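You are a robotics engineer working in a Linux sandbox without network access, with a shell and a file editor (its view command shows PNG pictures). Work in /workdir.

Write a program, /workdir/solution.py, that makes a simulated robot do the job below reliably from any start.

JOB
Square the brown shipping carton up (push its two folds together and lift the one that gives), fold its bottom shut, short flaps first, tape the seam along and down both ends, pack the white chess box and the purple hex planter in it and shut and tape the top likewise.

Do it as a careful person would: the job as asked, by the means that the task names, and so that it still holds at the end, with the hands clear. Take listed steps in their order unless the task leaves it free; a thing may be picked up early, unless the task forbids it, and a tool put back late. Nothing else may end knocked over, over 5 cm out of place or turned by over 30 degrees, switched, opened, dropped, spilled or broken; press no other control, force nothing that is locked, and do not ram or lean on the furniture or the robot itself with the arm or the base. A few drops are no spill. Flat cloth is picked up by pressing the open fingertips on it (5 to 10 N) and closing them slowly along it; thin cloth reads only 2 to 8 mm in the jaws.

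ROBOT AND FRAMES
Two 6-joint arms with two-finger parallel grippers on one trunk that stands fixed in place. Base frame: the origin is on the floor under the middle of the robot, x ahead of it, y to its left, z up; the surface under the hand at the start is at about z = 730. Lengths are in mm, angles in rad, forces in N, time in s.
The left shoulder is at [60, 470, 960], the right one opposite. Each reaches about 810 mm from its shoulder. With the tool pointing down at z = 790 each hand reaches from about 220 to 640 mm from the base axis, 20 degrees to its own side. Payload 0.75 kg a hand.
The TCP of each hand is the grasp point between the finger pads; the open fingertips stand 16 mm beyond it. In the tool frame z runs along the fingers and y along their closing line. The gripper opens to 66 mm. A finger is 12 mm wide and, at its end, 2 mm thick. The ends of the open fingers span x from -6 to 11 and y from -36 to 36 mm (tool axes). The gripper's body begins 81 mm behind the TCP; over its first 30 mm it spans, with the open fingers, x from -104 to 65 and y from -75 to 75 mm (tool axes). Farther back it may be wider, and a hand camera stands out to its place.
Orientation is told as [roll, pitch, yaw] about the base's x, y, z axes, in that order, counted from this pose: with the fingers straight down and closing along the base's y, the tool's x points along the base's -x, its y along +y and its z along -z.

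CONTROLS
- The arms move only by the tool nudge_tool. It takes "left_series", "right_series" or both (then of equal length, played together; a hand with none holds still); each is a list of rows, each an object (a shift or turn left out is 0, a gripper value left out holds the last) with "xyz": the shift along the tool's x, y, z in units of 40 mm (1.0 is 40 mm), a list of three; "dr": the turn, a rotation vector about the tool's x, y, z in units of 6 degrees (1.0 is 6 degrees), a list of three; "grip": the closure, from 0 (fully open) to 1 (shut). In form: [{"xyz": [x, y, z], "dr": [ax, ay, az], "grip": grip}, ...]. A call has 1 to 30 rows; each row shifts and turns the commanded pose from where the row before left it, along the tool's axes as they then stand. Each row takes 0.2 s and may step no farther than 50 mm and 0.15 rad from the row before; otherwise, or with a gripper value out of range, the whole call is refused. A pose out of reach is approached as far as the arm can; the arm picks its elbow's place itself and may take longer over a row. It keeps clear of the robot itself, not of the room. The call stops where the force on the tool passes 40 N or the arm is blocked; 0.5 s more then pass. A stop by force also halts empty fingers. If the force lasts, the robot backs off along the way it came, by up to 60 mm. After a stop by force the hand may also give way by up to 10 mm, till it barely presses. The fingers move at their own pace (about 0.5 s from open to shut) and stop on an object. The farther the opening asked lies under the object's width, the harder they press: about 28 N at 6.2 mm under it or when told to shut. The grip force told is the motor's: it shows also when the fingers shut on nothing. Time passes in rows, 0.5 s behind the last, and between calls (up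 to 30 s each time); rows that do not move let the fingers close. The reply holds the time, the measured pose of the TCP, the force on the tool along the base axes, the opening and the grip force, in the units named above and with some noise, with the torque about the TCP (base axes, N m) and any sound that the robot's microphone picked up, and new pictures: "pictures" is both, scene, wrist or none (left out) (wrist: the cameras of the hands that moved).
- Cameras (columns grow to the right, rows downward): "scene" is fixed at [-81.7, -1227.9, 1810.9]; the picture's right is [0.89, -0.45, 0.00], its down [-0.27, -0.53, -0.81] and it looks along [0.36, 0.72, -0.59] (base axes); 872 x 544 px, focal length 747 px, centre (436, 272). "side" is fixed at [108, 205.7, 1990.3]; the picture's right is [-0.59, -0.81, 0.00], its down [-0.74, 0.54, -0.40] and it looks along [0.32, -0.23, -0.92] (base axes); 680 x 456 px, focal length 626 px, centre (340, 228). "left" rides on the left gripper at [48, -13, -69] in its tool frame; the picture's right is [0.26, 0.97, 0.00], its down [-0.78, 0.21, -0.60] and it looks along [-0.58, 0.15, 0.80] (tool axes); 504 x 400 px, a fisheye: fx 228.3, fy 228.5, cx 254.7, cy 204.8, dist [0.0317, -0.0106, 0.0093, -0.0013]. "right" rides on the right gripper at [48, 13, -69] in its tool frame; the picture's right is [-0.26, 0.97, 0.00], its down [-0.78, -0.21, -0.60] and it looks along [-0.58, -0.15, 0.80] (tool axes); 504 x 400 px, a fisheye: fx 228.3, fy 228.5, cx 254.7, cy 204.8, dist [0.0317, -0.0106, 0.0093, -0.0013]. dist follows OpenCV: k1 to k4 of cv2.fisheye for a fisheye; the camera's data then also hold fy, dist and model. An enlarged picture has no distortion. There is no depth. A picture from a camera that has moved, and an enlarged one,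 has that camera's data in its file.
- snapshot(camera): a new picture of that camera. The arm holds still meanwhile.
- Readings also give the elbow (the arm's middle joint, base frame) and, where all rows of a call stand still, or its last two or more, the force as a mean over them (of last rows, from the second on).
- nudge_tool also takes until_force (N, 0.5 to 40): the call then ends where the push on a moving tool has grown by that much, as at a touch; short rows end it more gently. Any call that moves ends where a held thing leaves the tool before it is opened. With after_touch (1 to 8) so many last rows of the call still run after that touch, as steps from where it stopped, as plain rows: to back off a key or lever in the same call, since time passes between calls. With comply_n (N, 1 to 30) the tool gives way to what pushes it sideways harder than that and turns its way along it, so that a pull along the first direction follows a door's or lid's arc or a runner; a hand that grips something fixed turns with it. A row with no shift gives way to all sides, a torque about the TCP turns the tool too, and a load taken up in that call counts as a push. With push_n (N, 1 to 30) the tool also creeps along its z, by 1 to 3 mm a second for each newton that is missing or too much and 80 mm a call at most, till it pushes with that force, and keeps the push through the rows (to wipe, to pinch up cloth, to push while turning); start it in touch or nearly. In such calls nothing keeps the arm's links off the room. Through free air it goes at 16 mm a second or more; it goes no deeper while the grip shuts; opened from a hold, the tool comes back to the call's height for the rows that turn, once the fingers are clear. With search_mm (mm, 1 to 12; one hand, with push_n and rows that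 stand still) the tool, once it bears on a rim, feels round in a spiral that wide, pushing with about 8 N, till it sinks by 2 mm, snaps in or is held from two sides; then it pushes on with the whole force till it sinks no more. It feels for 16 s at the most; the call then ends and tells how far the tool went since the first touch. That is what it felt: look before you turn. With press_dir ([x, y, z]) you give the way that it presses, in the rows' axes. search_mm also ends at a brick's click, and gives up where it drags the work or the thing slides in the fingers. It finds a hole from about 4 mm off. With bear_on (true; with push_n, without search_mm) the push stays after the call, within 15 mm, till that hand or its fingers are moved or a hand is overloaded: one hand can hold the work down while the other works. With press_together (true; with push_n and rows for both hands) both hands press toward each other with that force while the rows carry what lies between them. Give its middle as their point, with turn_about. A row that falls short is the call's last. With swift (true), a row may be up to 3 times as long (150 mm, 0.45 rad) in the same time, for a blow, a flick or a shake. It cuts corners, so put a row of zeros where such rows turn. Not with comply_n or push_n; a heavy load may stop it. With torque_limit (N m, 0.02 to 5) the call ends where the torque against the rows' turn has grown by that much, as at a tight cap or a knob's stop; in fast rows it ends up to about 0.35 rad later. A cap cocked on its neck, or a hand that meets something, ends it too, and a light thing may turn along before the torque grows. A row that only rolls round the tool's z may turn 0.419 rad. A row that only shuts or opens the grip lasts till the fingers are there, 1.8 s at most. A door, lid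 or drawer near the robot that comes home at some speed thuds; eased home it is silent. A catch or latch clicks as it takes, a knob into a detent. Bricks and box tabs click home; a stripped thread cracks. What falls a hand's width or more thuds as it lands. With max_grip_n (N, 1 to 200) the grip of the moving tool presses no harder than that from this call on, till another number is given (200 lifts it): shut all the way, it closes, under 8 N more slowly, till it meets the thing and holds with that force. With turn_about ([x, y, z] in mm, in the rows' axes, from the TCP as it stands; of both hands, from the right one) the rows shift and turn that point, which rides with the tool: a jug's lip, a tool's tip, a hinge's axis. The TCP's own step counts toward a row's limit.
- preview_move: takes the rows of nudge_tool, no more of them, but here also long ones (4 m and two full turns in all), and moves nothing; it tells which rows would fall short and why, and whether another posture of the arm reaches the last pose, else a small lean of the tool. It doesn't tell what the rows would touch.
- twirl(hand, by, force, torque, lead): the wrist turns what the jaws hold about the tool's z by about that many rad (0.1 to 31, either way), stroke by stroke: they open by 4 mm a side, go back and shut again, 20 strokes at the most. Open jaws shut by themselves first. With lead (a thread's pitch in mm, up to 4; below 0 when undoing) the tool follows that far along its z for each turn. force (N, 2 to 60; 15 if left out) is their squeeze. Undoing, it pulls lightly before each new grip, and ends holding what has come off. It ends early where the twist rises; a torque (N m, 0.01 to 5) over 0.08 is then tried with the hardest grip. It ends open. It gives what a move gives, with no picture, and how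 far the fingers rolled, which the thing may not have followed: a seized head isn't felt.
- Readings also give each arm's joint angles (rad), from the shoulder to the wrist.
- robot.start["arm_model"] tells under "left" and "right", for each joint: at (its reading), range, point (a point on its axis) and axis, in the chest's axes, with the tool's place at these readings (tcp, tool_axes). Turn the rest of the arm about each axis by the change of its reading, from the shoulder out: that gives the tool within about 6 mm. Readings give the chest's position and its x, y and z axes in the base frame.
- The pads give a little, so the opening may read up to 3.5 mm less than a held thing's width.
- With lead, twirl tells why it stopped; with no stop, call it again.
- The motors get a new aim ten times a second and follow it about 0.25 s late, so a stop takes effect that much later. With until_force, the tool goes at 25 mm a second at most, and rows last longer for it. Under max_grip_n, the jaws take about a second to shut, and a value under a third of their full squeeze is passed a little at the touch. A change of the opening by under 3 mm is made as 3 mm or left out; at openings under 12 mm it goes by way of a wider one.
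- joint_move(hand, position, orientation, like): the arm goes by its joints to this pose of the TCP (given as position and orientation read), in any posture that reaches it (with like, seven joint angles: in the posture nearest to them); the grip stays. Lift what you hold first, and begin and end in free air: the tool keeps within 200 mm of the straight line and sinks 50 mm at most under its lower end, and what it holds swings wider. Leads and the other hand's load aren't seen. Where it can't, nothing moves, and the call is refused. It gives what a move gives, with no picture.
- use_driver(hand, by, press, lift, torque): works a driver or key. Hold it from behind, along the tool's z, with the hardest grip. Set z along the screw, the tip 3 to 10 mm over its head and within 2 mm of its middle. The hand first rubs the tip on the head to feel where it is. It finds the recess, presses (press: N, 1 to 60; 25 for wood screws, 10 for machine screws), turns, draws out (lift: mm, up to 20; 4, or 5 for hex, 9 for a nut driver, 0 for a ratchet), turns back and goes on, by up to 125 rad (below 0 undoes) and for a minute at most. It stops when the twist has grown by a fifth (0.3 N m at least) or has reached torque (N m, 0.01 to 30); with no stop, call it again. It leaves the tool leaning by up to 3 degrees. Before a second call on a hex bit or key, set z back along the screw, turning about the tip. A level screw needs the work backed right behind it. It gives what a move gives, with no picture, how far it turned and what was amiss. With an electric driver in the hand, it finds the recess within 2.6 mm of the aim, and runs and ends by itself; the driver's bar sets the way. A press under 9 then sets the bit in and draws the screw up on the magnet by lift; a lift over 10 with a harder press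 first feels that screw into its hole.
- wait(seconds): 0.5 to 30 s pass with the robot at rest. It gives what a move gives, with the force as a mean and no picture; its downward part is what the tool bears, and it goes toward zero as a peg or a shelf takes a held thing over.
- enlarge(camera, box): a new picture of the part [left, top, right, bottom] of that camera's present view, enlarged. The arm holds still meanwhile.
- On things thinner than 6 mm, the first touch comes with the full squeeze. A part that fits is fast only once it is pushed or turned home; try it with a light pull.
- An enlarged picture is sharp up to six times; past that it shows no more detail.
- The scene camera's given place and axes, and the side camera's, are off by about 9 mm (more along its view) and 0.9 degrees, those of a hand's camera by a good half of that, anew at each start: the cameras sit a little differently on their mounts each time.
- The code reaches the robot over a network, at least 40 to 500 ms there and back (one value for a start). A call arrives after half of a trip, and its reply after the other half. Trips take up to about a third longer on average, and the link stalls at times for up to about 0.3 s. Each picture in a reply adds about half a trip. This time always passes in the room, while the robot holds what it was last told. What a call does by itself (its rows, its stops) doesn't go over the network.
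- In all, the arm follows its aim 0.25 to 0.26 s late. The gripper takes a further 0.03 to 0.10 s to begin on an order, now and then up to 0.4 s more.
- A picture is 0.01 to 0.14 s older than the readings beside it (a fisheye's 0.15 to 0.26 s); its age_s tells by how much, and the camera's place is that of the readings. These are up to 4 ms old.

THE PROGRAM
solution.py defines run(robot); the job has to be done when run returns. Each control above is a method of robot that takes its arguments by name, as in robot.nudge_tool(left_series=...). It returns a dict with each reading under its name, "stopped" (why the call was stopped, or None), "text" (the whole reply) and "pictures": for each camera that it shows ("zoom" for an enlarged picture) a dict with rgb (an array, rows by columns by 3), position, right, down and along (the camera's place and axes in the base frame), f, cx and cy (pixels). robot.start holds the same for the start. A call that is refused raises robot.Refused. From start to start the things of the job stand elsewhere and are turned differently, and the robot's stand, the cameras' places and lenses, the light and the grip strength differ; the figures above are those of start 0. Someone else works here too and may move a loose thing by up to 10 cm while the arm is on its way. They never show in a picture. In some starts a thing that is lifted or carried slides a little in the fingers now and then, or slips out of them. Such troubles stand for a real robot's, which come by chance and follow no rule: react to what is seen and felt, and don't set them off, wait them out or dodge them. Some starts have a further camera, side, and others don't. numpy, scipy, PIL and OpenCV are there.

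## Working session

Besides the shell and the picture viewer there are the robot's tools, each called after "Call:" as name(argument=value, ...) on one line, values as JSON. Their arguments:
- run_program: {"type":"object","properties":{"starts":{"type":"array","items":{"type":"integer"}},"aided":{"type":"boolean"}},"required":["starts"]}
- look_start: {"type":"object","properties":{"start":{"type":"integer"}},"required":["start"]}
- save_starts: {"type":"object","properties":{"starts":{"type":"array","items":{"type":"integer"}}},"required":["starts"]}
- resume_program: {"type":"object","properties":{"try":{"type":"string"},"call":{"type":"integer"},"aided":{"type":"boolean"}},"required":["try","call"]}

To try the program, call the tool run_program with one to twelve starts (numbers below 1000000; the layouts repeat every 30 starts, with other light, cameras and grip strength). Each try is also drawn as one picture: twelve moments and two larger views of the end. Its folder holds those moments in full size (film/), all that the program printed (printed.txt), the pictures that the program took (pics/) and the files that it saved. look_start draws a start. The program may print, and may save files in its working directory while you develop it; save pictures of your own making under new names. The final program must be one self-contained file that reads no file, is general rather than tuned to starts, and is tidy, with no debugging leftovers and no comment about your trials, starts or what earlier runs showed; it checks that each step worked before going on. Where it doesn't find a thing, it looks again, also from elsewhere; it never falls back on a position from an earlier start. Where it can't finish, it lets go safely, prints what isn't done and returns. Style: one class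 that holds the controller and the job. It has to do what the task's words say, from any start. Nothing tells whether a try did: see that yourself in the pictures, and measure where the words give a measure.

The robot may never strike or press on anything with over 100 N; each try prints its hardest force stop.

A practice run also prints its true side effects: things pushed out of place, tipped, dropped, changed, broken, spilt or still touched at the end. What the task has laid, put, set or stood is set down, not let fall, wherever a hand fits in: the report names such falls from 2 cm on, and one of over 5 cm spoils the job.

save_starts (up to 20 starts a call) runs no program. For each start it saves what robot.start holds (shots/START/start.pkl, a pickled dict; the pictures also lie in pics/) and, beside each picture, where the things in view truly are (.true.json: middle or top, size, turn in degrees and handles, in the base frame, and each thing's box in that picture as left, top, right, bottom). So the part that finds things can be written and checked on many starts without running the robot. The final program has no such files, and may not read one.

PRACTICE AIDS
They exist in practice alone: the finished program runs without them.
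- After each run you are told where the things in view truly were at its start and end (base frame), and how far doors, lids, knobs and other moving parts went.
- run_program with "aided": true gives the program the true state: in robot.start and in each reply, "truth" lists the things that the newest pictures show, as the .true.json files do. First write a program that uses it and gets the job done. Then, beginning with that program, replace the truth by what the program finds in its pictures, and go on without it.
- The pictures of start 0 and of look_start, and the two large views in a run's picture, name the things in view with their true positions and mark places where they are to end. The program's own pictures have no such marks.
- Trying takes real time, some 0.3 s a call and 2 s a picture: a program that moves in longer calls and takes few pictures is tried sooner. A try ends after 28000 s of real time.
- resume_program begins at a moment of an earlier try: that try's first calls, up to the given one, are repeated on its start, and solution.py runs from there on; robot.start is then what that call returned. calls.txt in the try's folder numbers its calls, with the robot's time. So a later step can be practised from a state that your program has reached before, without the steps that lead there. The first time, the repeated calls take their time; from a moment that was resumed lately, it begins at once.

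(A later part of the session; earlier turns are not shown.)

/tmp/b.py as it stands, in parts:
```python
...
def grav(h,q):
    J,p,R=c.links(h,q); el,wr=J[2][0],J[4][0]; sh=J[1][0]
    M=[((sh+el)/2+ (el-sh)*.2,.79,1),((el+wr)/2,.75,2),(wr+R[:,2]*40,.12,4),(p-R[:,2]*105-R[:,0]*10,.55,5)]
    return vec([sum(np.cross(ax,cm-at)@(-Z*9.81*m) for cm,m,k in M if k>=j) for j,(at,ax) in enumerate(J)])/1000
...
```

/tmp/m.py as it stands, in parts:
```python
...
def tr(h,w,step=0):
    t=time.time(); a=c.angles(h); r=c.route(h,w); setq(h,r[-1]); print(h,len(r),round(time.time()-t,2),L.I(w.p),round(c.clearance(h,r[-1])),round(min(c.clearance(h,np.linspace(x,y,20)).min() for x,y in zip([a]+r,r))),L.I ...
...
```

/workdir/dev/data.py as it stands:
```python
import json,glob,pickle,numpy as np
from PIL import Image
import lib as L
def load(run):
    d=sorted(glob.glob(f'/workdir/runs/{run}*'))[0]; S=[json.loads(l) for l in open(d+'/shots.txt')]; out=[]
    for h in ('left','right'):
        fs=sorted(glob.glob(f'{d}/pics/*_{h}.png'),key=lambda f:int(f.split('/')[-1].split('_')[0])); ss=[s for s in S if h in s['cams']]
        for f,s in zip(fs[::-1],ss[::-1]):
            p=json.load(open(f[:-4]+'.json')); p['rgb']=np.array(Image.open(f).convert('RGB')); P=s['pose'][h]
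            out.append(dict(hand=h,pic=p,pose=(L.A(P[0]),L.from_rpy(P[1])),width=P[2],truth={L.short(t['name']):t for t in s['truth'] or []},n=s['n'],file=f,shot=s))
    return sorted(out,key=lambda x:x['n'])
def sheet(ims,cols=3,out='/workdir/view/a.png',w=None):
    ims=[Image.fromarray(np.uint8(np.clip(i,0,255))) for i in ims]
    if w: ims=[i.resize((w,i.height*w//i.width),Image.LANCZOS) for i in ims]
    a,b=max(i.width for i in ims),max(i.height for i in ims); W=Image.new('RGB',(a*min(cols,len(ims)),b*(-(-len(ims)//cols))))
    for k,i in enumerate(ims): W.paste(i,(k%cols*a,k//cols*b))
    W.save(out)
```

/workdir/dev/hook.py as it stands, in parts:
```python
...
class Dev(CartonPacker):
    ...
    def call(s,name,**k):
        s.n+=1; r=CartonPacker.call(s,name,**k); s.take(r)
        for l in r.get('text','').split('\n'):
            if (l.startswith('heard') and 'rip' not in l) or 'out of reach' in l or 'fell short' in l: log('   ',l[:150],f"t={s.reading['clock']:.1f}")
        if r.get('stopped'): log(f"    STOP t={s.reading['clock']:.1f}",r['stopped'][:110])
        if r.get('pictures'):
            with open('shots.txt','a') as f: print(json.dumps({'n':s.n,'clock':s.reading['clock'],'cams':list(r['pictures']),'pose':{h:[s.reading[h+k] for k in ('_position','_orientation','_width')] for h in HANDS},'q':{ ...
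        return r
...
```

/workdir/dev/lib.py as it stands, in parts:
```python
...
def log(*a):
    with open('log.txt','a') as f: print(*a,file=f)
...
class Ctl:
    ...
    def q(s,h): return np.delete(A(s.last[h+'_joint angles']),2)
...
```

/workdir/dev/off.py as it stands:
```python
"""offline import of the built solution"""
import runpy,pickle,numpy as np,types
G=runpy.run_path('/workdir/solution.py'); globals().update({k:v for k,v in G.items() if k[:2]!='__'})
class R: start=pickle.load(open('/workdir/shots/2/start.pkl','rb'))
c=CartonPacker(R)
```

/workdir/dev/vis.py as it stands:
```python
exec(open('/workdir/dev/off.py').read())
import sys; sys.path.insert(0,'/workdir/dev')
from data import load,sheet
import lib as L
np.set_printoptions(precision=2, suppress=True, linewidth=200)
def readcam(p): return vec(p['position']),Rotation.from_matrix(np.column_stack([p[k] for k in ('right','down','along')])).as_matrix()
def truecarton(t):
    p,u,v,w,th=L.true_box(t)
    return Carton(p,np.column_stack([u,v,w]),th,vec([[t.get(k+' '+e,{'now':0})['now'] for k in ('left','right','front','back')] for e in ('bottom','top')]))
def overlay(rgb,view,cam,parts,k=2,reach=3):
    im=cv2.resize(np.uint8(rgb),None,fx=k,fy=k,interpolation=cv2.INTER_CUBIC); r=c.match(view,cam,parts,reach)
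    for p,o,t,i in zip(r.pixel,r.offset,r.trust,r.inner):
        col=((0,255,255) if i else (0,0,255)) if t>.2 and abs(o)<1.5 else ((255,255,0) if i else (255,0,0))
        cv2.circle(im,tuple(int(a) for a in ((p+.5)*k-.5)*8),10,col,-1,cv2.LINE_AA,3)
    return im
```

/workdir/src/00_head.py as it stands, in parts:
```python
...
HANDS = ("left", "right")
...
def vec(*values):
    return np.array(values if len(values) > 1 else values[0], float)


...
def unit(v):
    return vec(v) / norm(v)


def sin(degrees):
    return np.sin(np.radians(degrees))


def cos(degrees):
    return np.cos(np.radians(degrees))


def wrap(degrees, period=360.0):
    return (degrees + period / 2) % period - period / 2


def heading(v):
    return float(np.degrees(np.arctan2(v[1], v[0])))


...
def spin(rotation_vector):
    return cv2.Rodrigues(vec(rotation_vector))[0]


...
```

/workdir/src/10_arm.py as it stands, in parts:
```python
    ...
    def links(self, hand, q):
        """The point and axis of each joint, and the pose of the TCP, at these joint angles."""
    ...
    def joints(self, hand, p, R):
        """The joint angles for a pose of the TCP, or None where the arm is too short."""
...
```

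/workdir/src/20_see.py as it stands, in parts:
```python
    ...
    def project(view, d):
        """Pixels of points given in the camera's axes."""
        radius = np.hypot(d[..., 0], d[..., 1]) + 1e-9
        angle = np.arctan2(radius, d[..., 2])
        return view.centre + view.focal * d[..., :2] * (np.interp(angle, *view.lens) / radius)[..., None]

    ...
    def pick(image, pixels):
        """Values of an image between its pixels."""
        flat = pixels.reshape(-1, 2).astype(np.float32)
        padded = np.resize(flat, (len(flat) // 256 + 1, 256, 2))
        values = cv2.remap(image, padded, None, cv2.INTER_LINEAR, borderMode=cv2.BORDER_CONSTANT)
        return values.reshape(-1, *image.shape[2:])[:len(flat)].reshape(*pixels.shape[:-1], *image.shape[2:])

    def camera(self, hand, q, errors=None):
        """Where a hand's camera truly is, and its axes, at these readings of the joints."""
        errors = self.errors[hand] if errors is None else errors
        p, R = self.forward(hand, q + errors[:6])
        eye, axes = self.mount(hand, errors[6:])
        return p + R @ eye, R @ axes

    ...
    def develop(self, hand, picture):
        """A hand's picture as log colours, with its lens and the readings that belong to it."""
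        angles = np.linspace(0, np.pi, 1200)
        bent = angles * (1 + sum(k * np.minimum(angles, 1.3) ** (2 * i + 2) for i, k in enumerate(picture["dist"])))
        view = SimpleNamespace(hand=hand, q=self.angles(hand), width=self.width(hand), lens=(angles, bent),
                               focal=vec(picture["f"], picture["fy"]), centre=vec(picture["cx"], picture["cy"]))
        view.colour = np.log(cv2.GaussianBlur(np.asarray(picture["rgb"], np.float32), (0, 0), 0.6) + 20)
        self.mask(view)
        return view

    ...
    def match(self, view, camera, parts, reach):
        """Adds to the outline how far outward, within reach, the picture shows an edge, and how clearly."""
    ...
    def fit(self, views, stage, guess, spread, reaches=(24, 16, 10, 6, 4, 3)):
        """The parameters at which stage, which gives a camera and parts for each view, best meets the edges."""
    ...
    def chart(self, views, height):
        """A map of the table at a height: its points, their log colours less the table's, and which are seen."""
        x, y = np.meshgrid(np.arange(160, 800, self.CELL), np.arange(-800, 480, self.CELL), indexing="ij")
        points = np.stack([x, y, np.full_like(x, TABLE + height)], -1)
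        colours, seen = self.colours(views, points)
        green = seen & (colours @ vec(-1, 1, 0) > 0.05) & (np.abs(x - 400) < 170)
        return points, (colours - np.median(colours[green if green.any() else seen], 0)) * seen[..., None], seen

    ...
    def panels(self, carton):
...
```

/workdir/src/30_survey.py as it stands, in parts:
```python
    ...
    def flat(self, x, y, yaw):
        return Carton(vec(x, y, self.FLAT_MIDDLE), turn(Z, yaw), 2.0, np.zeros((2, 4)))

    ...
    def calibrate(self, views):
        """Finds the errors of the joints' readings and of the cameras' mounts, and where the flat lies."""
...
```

```bash
cd /workdir && cat >> dev/vis.py <<'E'
TRUTH=pickle.load(open('/workdir/dev/truths.pkl','rb'))
def views_of(run,errors=None):
    """developed views of a run (with .rgb, .truth, .pic, .n)"""
    out=[]
    for d in load(run):
        h=d['hand']; sh=d['shot']; q=vec(sh['q'][h]) if 'q' in sh else c.joints(h,*d['pose'])
        c.reading[h+'_joint angles']=np.insert(q,2,0); c.reading[h+'_width']=d['width']
        if errors or 'errors' in sh: c.errors={k:vec(v) for k,v in (errors or sh['errors']).items()}
        v=c.develop(h,d['pic']); v.rgb=d['pic']['rgb']; v.truth=d['truth']; v.pic=d['pic']; v.n=d['n']; v.shot=sh; out.append(v)
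    return out
E
sed -i 's/centre=vec(picture\["cx"\], picture\["cy"\]))/centre=vec(picture["cx"], picture["cy"]) - 0.5)/' src/20_see.py; tools/build >/dev/null
cat > /tmp/d.py <<'E'
exec(open('/tmp/b.py').read().split("terms=")[0])
DATA={}
for run,st in [('066',s) for s in (0,2,14,19,22,23)]+[('064',s) for s in (2,6,15)]:
    c.errors={h:np.zeros(12) for h in HANDS}; V=views_of(f'{run}_start{st}'); K=truecarton(TRUTH[st]); K=c.flat(K.p[0],K.p[1],heading(K.R[:,0]))
    F,f=c.calibrate(V); parts=c.panels(F); dq=[]
    for v in V:
        h=v.hand; cam=c.camera(h,v.q); st_=lambda x:[((cam[0]+x[:3],spin(np.radians(x[3:]))@cam[1]),parts)]
        r=c.match(v,*st_(c.fit([v],st_,np.zeros(6),vec(3,3,3,1,1,1),(4,3)).x)[0],3); k=(r.trust>.3)&(abs(r.offset)<1.5)&~r.inner
        p,R=(vec([q[j] for q in parts])[r.owner] for j in (1,2)); loc=((p+np.einsum('nij,nj->ni',R,r.local))[k]-F.p)@F.R
        cp,cR=readcam(v.pic); e,a=c.MOUNT[h]; q=c.joints(h,cp-cR@a.T@e,cR@a.T); dq.append(q-v.q)
        DATA.setdefault((st,h),[]).append(dict(v=SimpleNamespace(lens=v.lens,focal=v.focal,centre=v.centre),loc=loc,across=r.across[k],pix=(r.pixel+r.across*r.offset[:,None])[k],q=q,qr=v.q,g=grav(h,q),K=(K.p,K.R),err=c.errors[h].copy()))
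    print(run,st,F.p-K.p,round(wrap(heading(F.R[:,0])-heading(K.R[:,0])),2),'dq',np.mean(dq[:7],0)*1000,np.std(dq[:7],0)*1000)
pickle.dump(DATA,open('/tmp/data.pkl','wb'))
E
python3 /tmp/d.py
```

```text
066 0 [-1.05 -2.95  0.  ] -0.43 dq [-0.14 -4.63  7.5  -1.09 -2.13 -0.5 ] [0.93 1.53 3.12 3.59 2.6  4.56]
066 2 [0.03 8.15 0.  ] 0.91 dq [-2.   -1.2   1.24 -1.72 -0.01  0.27] [0.79 1.65 2.83 2.5  2.17 3.04]
066 14 [-6.56  1.05  0.  ] 0.02 dq [ 0.04 -4.2   7.55 -2.74 -2.    0.64] [0.82 1.92 3.23 3.87 2.6  5.17]
066 19 [-7.39 -0.46  0.  ] 0.28 dq [-0.31  2.25 -5.46  0.38  2.4  -1.35] [0.71 2.06 4.13 1.51 2.51 3.61]
066 22 [ 2.59 -4.03  0.  ] -0.62 dq [-1.66 -0.36 -1.    0.56  0.82 -1.67] [0.51 1.54 3.28 1.61 2.65 2.48]
066 23 [2.63 1.15 0.  ] -0.39 dq [-0.89 -4.45  7.54 -3.91 -2.66  0.46] [0.83 1.34 3.6  4.97 3.58 6.31]
064 2 [2.76 6.99 0.  ] 0.44 dq [-1.76  1.36 -1.97  0.72  0.62 -3.41] [0.39 1.13 2.76 2.85 2.77 2.81]
064 6 [ 1.6  -0.83  0.  ] -0.02 dq [-1.    2.3  -3.47  1.07  1.79 -2.34] [0.34 0.65 1.43 3.62 1.93 5.82]
064 15 [-7.18  1.6   0.  ] 0.18 dq [-1.18 -0.51  2.88 -2.37 -2.95 -1.74] [0.48 2.23 4.79 6.2  3.13 3.48]
```

```bash
cd /workdir && cat > /tmp/e.py <<'E'
exec(open('/tmp/b.py').read().split("terms=")[0])
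DATA=pickle.load(open('/tmp/data.pkl','rb'))
for (st,h),S in DATA.items():
    err=S[0]['err']
    for o in S:
        q=o['qr']; v=o['v']; W=o['K'][0]+o['loc']@o['K'][1].T; e,a=c.camera(h,q,err)
        f=lambda e,a,W=W:((c.project(v,(W-e)@a)-o['pix'])*o['across']).sum(1); r=f(e,a)
        Jc=np.column_stack([(f(e+d*.01,a)-r)/.01 for d in np.eye(3)]+[(f(e,spin(d*1e-5)@a)-r)/1e-5 for d in np.eye(3)])
        jt,p,R=c.links(h,q+err[:6]); rot=lambda at,ax:Jc@np.r_[np.cross(ax,e-at),ax]; tr=lambda d:Jc[:,:3]@d
        Jq=np.column_stack([rot(at,ax) for at,ax in jt]); Jm=np.column_stack([tr(d) for d in R.T]+[rot(e,d) for d in R.T])
        o['r']=r-Jq@err[:6]-Jm@err[6:]; g=o['g']; d=(o['pix']-v.centre)/v.focal; n=o['across']; loc=o['loc']; sh=c.SHOULDER[h]
        Jw=lambda D:(f(e,a,W+D*.01)-r)/.01
        o['J']={'off':Jq,'mount':Jm,'grav':Jq*g,'sg':Jq*np.tanh(g/.02),'gain':Jq*q,'sin':np.hstack([Jq*np.sin(q),Jq*np.cos(q)]),'sin2':np.hstack([Jq*np.sin(2*q),Jq*np.cos(2*q)]),
          'baset':Jc[:,:3],'baser':np.column_stack([rot(sh,X),rot(sh,Y)]),'len':np.column_stack([tr(unit(jt[2][0]-jt[1][0])),tr(unit(jt[4][0]-jt[2][0]))]),
          'axes':np.column_stack([rot(jt[1][0],np.cross(jt[0][1],jt[1][1])),rot(jt[2][0],unit(jt[2][0]-jt[1][0])),rot(jt[2][0],np.cross(jt[2][1],jt[3][1])),rot(jt[4][0],np.cross(jt[3][1],jt[4][1])),rot(jt[4][0],np.cross(jt[4][1],jt[5][1]))]),
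          'lens':np.column_stack([(d*n).sum(1)*228,n[:,0],n[:,1],(d*n).sum(1)*228*(d**2).sum(1)]),
          'shape':np.column_stack([Jw(np.outer((loc[:,0]>168)*1.,o['K'][1][:,0])),Jw(np.outer((loc[:,0]<-168)*-1.,o['K'][1][:,0])),Jw(np.outer(np.sign(loc[:,1])*(abs(loc[:,1])>114),o['K'][1][:,1])),np.ones(len(r))]),
          'flat':np.column_stack([Jw(X),Jw(Y),Jw(np.cross(Z,W-o['K'][0]))]),'z':Jw(Z)[:,None]}
SIG={'off':[.03]*6,'mount':[7]*3+[.01]*3,'grav':[.02]*6,'sg':[.01]*6,'gain':[.02]*6,'sin':[.01]*12,'sin2':[.01]*12,'baset':[5]*3,'baser':[.01]*2,'len':[4,4],'axes':[.01]*5,'lens':[.02,3,3,.02],'shape':[2,2,2,1],'flat':[.4,.4,.002],'z':[2]}
def run(own,shared=(),per_start=('flat',),show=()):
    idx={};n=0;sig=[]
    def slot(k,key):
        nonlocal n
        if (k,key) not in idx: idx[k,key]=np.arange(n,n+len(SIG[k])); n+=len(SIG[k]); sig.extend(SIG[k])
        return idx[k,key]
    B=[]
    for (st,h),S in DATA.items():
        ks=[(k,(st,h)) for k in own]+[(k,0) for k in shared]+[(k,st) for k in per_start]
        B.append((np.concatenate([slot(*k) for k in ks]),np.vstack([np.hstack([o['J'][k] for k,_ in ks]) for o in S]),np.concatenate([o['r'] for o in S])))
    H=np.diag(1/vec(sig)**2)*1.5**2; b=np.zeros(n)
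    for i,J,r in B: H[np.ix_(i,i)]+=J.T@J; b[i]-=J.T@r
    x=np.linalg.solve(H,b); rms=vec([np.sqrt(np.mean((r+J@x[i])**2)) for i,J,r in B])
    print([k for k in own if k not in('off','mount')],shared,per_start,round(np.sqrt((rms**2).mean()),3),rms if show else '')
    for (k,key),i in idx.items():
        if k in show or k in shared: print('   ',k,key,np.where(vec(SIG[k])<.1,x[i]*1000,x[i]).round(1))
b=['off','mount']
if __name__=='__main__':
    run(b); run(b,('shape','lens'))
    for k in ('grav','sg','gain','sin','baset','baser','len','axes','lens'): run(b+[k],(),('flat','shape'))
    run(b,(),('flat','shape')); run(b,('grav',),('flat','shape')); run(b,(),('flat','shape','baset'),('baset',))
E
python3 /tmp/e.py
```

```text
[] () ('flat',) 0.577 
[] ('shape', 'lens') ('flat',) 0.563 
    shape 0 [ 0.2  2.1  0.8 -0.3]
    lens 0 [ 8.6 -0.2  0.8 -1.4]
['grav'] () ('flat', 'shape') 0.514 
['sg'] () ('flat', 'shape') 0.53 
['gain'] () ('flat', 'shape') 0.507 
['sin'] () ('flat', 'shape') 0.483 
['baset'] () ('flat', 'shape') 0.5 
['baser'] () ('flat', 'shape') 0.526 
['len'] () ('flat', 'shape') 0.522 
['axes'] () ('flat', 'shape') 0.52 
['lens'] () ('flat', 'shape') 0.537 
[] () ('flat', 'shape') 0.553 
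[] ('grav',) ('flat', 'shape') 0.551 
    grav 0 [ 0.  -0.3 -0.8 -0.8 -0.3 -8.9]
[] () ('flat', 'shape', 'baset') 0.512 [0.49 0.52 0.62 0.56 0.49 0.49 0.45 0.43 0.41 0.46 0.58 0.51 0.55 0.48 0.56 0.55]
    baset 0 [-0.   2.5  2. ]
    baset 2 [-1.3 -6.7  1.1]
    baset 14 [ 7.9 -1.1 -1.8]
    baset 19 [ 6.5  0.9 -3.4]
    baset 22 [-1.5  3.6  1.1]
    baset 23 [-2.7 -2.3 -2.3]
    baset 6 [-1.6  1.6 -1.9]
    baset 15 [ 5.6 -0.4  0.1]
```

```bash
cd /workdir && cat > /tmp/f.py <<'E'
exec(open('/tmp/e.py').read().split("if __name__")[0])
ps=('flat','shape','baset')
rs=[]
for S in DATA.values():
    for o in S:
        J=o['J']['mount']; r=o['r']; rs.append(r-J@np.linalg.lstsq(J,r,rcond=None)[0])
print('floor',np.sqrt(np.mean(np.concatenate(rs)**2)))
run(b,(),ps)
for k in ('grav','sg','gain','sin','sin2','baset','baser','len','axes','lens'): run(b+[k],(),ps)
run(b,(),ps+('baser',)); run(b,('shape','lens','grav','sg','gain'),('flat','baset'))
run(b+['gain'],(),ps,('gain',))
E
python3 /tmp/f.py
```

```text
floor 0.34866839283728146
[] () ('flat', 'shape', 'baset') 0.512 
['grav'] () ('flat', 'shape', 'baset') 0.494 
['sg'] () ('flat', 'shape', 'baset') 0.495 
['gain'] () ('flat', 'shape', 'baset') 0.486 
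['sin'] () ('flat', 'shape', 'baset') 0.464 
['sin2'] () ('flat', 'shape', 'baset') 0.456 
['baset'] () ('flat', 'shape', 'baset') 0.499 
['baser'] () ('flat', 'shape', 'baset') 0.49 
['len'] () ('flat', 'shape', 'baset') 0.503 
['axes'] () ('flat', 'shape', 'baset') 0.484 
['lens'] () ('flat', 'shape', 'baset') 0.5 
[] () ('flat', 'shape', 'baset', 'baser') 0.501 
[] ('shape', 'lens', 'grav', 'sg', 'gain') ('flat', 'baset') 0.514 
    shape 0 [ 1.7  0.9  0.9 -0.3]
    lens 0 [ 6.3 -0.6  0.4 -0.9]
    grav 0 [ 0.   0.9 -2.2 -0.6 -0.9 -4.1]
    sg 0 [ 0.  -4.4  4.  -0.  -0.5  0.3]
    gain 0 [ 2.2 -4.2  0.2  0.2 -0.7 -0. ]
['gain'] () ('flat', 'shape', 'baset') 0.486 [0.44 0.48 0.58 0.53 0.46 0.48 0.41 0.39 0.36 0.45 0.55 0.48 0.53 0.47 0.56 0.52]
    gain (0, 'left') [ 2.6  6.9  3.8 -3.4  0.8  3.4]
    gain (0, 'right') [ 3.9  2.3  0.9  0.5  1.8 -0.9]
    gain (2, 'left') [ 6.  -0.3  2.7 -0.2  2.4  0.2]
    gain (2, 'right') [3.6 7.1 1.5 0.9 1.8 0.6]
    gain (14, 'left') [ 0.1  3.4  4.7 -0.7  5.3  1. ]
    gain (14, 'right') [ 1.4 -3.5 -2.9 -0.9 -0.1  0.5]
    gain (19, 'left') [ 3.8  0.8  1.3 -0.4 -2.6  1. ]
    gain (19, 'right') [ 1.6 -3.8 -0.4 -0.7  0.7  1. ]
    gain (22, 'left') [ 4.6  8.6  6.2 -3.6  0.7  2.6]
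    gain (22, 'right') [ 4.   4.3  6.2  0.3  0.8 -0. ]
    gain (23, 'left') [ 4.1  2.6  1.4 -4.5 -1.7  1.7]
    gain (23, 'right') [-1.5 -4.2 -4.  -1.6 -5.7 -0.7]
    gain (6, 'left') [ 4.2  5.9  7.3  1.8 -0.6 -0.2]
    gain (6, 'right') [ 0.8 -1.5  1.2 -1.9 -2.9 -0.3]
    gain (15, 'left') [-2.6 -3.3 -0.5 -0.   0.4  0.3]
    gain (15, 'right') [-3.8 -1.4  4.5  6.7  4.4 -1.3]
```

```bash
cd /workdir
cat > /tmp/g.py <<'E'
exec(open('/workdir/dev/vis.py').read())
ims=[]; CAL={}
for st in (0,2,14,19,22,23):
    c.errors={h:np.zeros(12) for h in HANDS}; V=views_of(f'066_start{st}'); F,f=c.calibrate(V); CAL[st]=(dict(c.errors),tuple(F))
    P,col,seen=c.chart(V,30); im=np.exp(col+np.log(vec(110,150,130)+20))-20; im[~seen]=0
    im=cv2.resize(np.uint8(im.clip(0,255))[::-1,::-1],None,fx=2.4,fy=2.4); ims.append(im)
    at=lambda p:col[int((p[0]-160)/4),int((p[1]+800)/4)]
    T=TRUTH[st]; print(st,'card',at(F.p),'chess',at(T['white chess box']['centre']),'pl',at(T['purple hex planter']['centre']))
sheet(ims,2); pickle.dump(CAL,open('/tmp/cal.pkl','wb'))
E
python3 /tmp/g.py
```

```text
0 card [ 0.48  0.11 -0.09] chess [0.77 0.57 0.65] pl [-1.18 -1.87 -1.  ]
2 card [ 0.42  0.06 -0.15] chess [0.66 0.5  0.61] pl [-1.38 -1.94 -1.16]
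14 card [ 0.5   0.14 -0.05] chess [0.64 0.46 0.55] pl [-1.39 -2.   -1.03]
19 card [ 0.4   0.04 -0.13] chess [0.58 0.39 0.48] pl [-1.28 -2.08 -1.09]
22 card [ 0.34 -0.01 -0.2 ] chess [0.41 0.24 0.32] pl [-1.35 -2.17 -0.96]
23 card [ 0.41  0.02 -0.17] chess [0.81 0.6  0.7 ] pl [-1.13 -1.82 -0.82]
```

View /workdir/view/a.png

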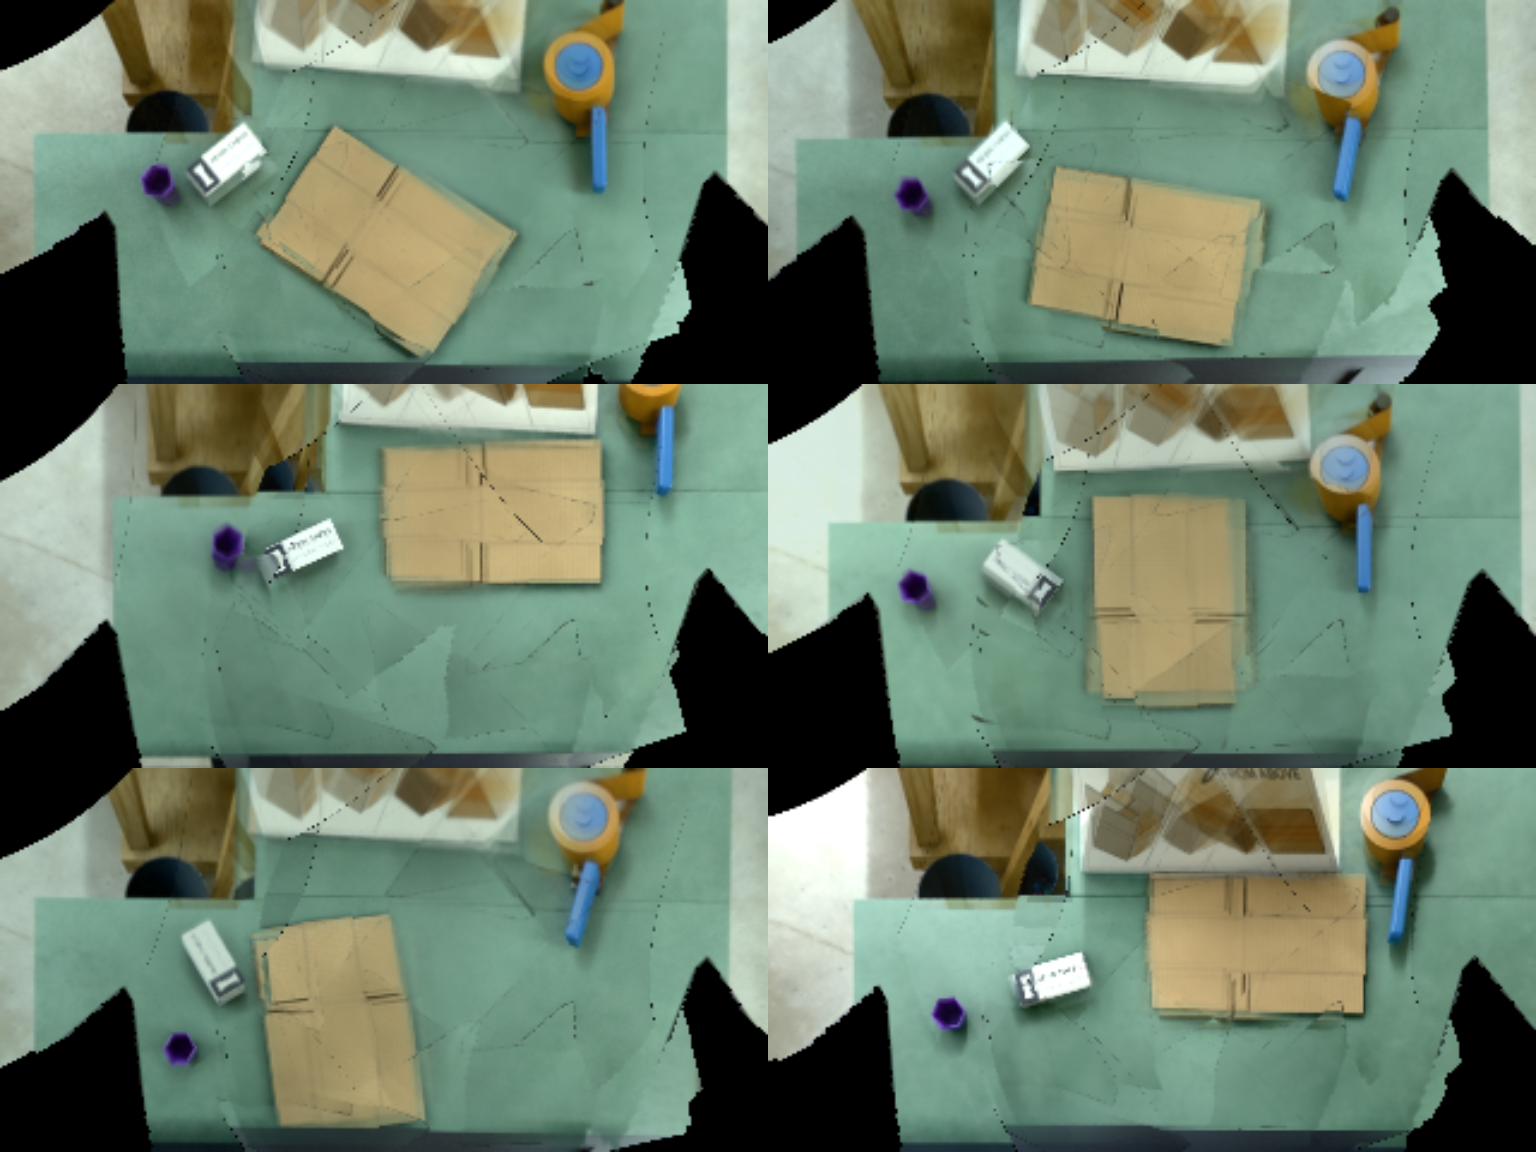

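```bash
cd /workdir && cat > /tmp/h.py <<'E'
exec(open('/workdir/dev/vis.py').read())
ims=[]
x,y=np.meshgrid(np.arange(900,140,-4.),np.arange(520,-900,-4.),indexing='ij')
for st in range(30):
    s=pickle.load(open(f'shots/{st}/start.pkl','rb')); out=np.zeros(x.shape+(3,),np.float32); o=''
    for cam in ('scene','side'):
        p=s['pictures'][cam]; e,a=readcam(p); d=(np.stack([x,y,x*0+765],-1)-e)@a; px=d[...,:2]/d[...,2:]*p['f']+vec(p['cx'],p['cy'])
        im=c.pick(np.float32(p['rgb']),px); k=im.mean(2)>45; out[k]=im[k]
    b=(out[...,2]>out[...,0]*2)&(out[...,2]>out[...,1]*1.25)&(y<-380)&(x>330)&(x<830)&(y>-800)
    n,lab,stt,cen=cv2.connectedComponentsWithStats(np.uint8(b))
    if n>1: print(st,[(int(x[lab==i].min()),int(x[lab==i].max()),int(y[lab==i].mean())) for i in range(1,n) if stt[i,4]>60],end='; ')
    out[::25,::25]=(255,0,0); cv2.putText(out,str(st),(3,20),0,.7,(255,255,0),2); ims.append(out)
sheet(ims,5)
E
python3 /tmp/h.py
```

```text
0 [(652, 720, -490), (484, 620, -505)]; 1 [(776, 828, -548), (632, 744, -559)]; 2 [(644, 708, -499), (496, 604, -490)]; 3 [(700, 768, -581), (540, 676, -625)]; 4 [(604, 668, -533), (436, 568, -552)]; 5 [(752, 816, -629), (584, 712, -619)]; 6 [(648, 716, -574), (564, 616, -589)]; 7 [(780, 828, -522), (608, 756, -523)]; 8 [(684, 752, -627), (484, 644, -645)]; 9 [(648, 720, -580), (484, 616, -538)]; 10 [(604, 672, -596), (456, 584, -639)]; 11 [(564, 620, -674)]; 12 [(692, 736, -622)]; 13 [(584, 648, -616), (428, 556, -616)]; 14 [(796, 828, -635), (620, 760, -651), (588, 704, -576)]; 15 [(676, 744, -488), (516, 640, -454)]; 16 [(616, 684, -618), (464, 584, -580)]; 17 [(664, 728, -570), (504, 636, -596)]; 18 [(716, 784, -481), (560, 696, -524)]; 19 [(616, 676, -468), (472, 584, -540)]; 20 [(688, 752, -484), (516, 648, -477)];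 21 [(604, 672, -595), (444, 568, -560)]; 22 [(712, 780, -584), (664, 732, -514), (504, 628, -495)]; 23 [(680, 748, -590), (596, 648, -594)]; 24 [(660, 724, -539), (500, 628, -556)]; 25 [(724, 788, -583), (556, 688, -589)]; 26 [(672, 736, -536), (508, 640, -554)]; 27 [(616, 672, -614)]; 28 [(628, 696, -563), (476, 596, -536)]; 29 [(588, 656, -478), (436, 564, -506)]; 
```

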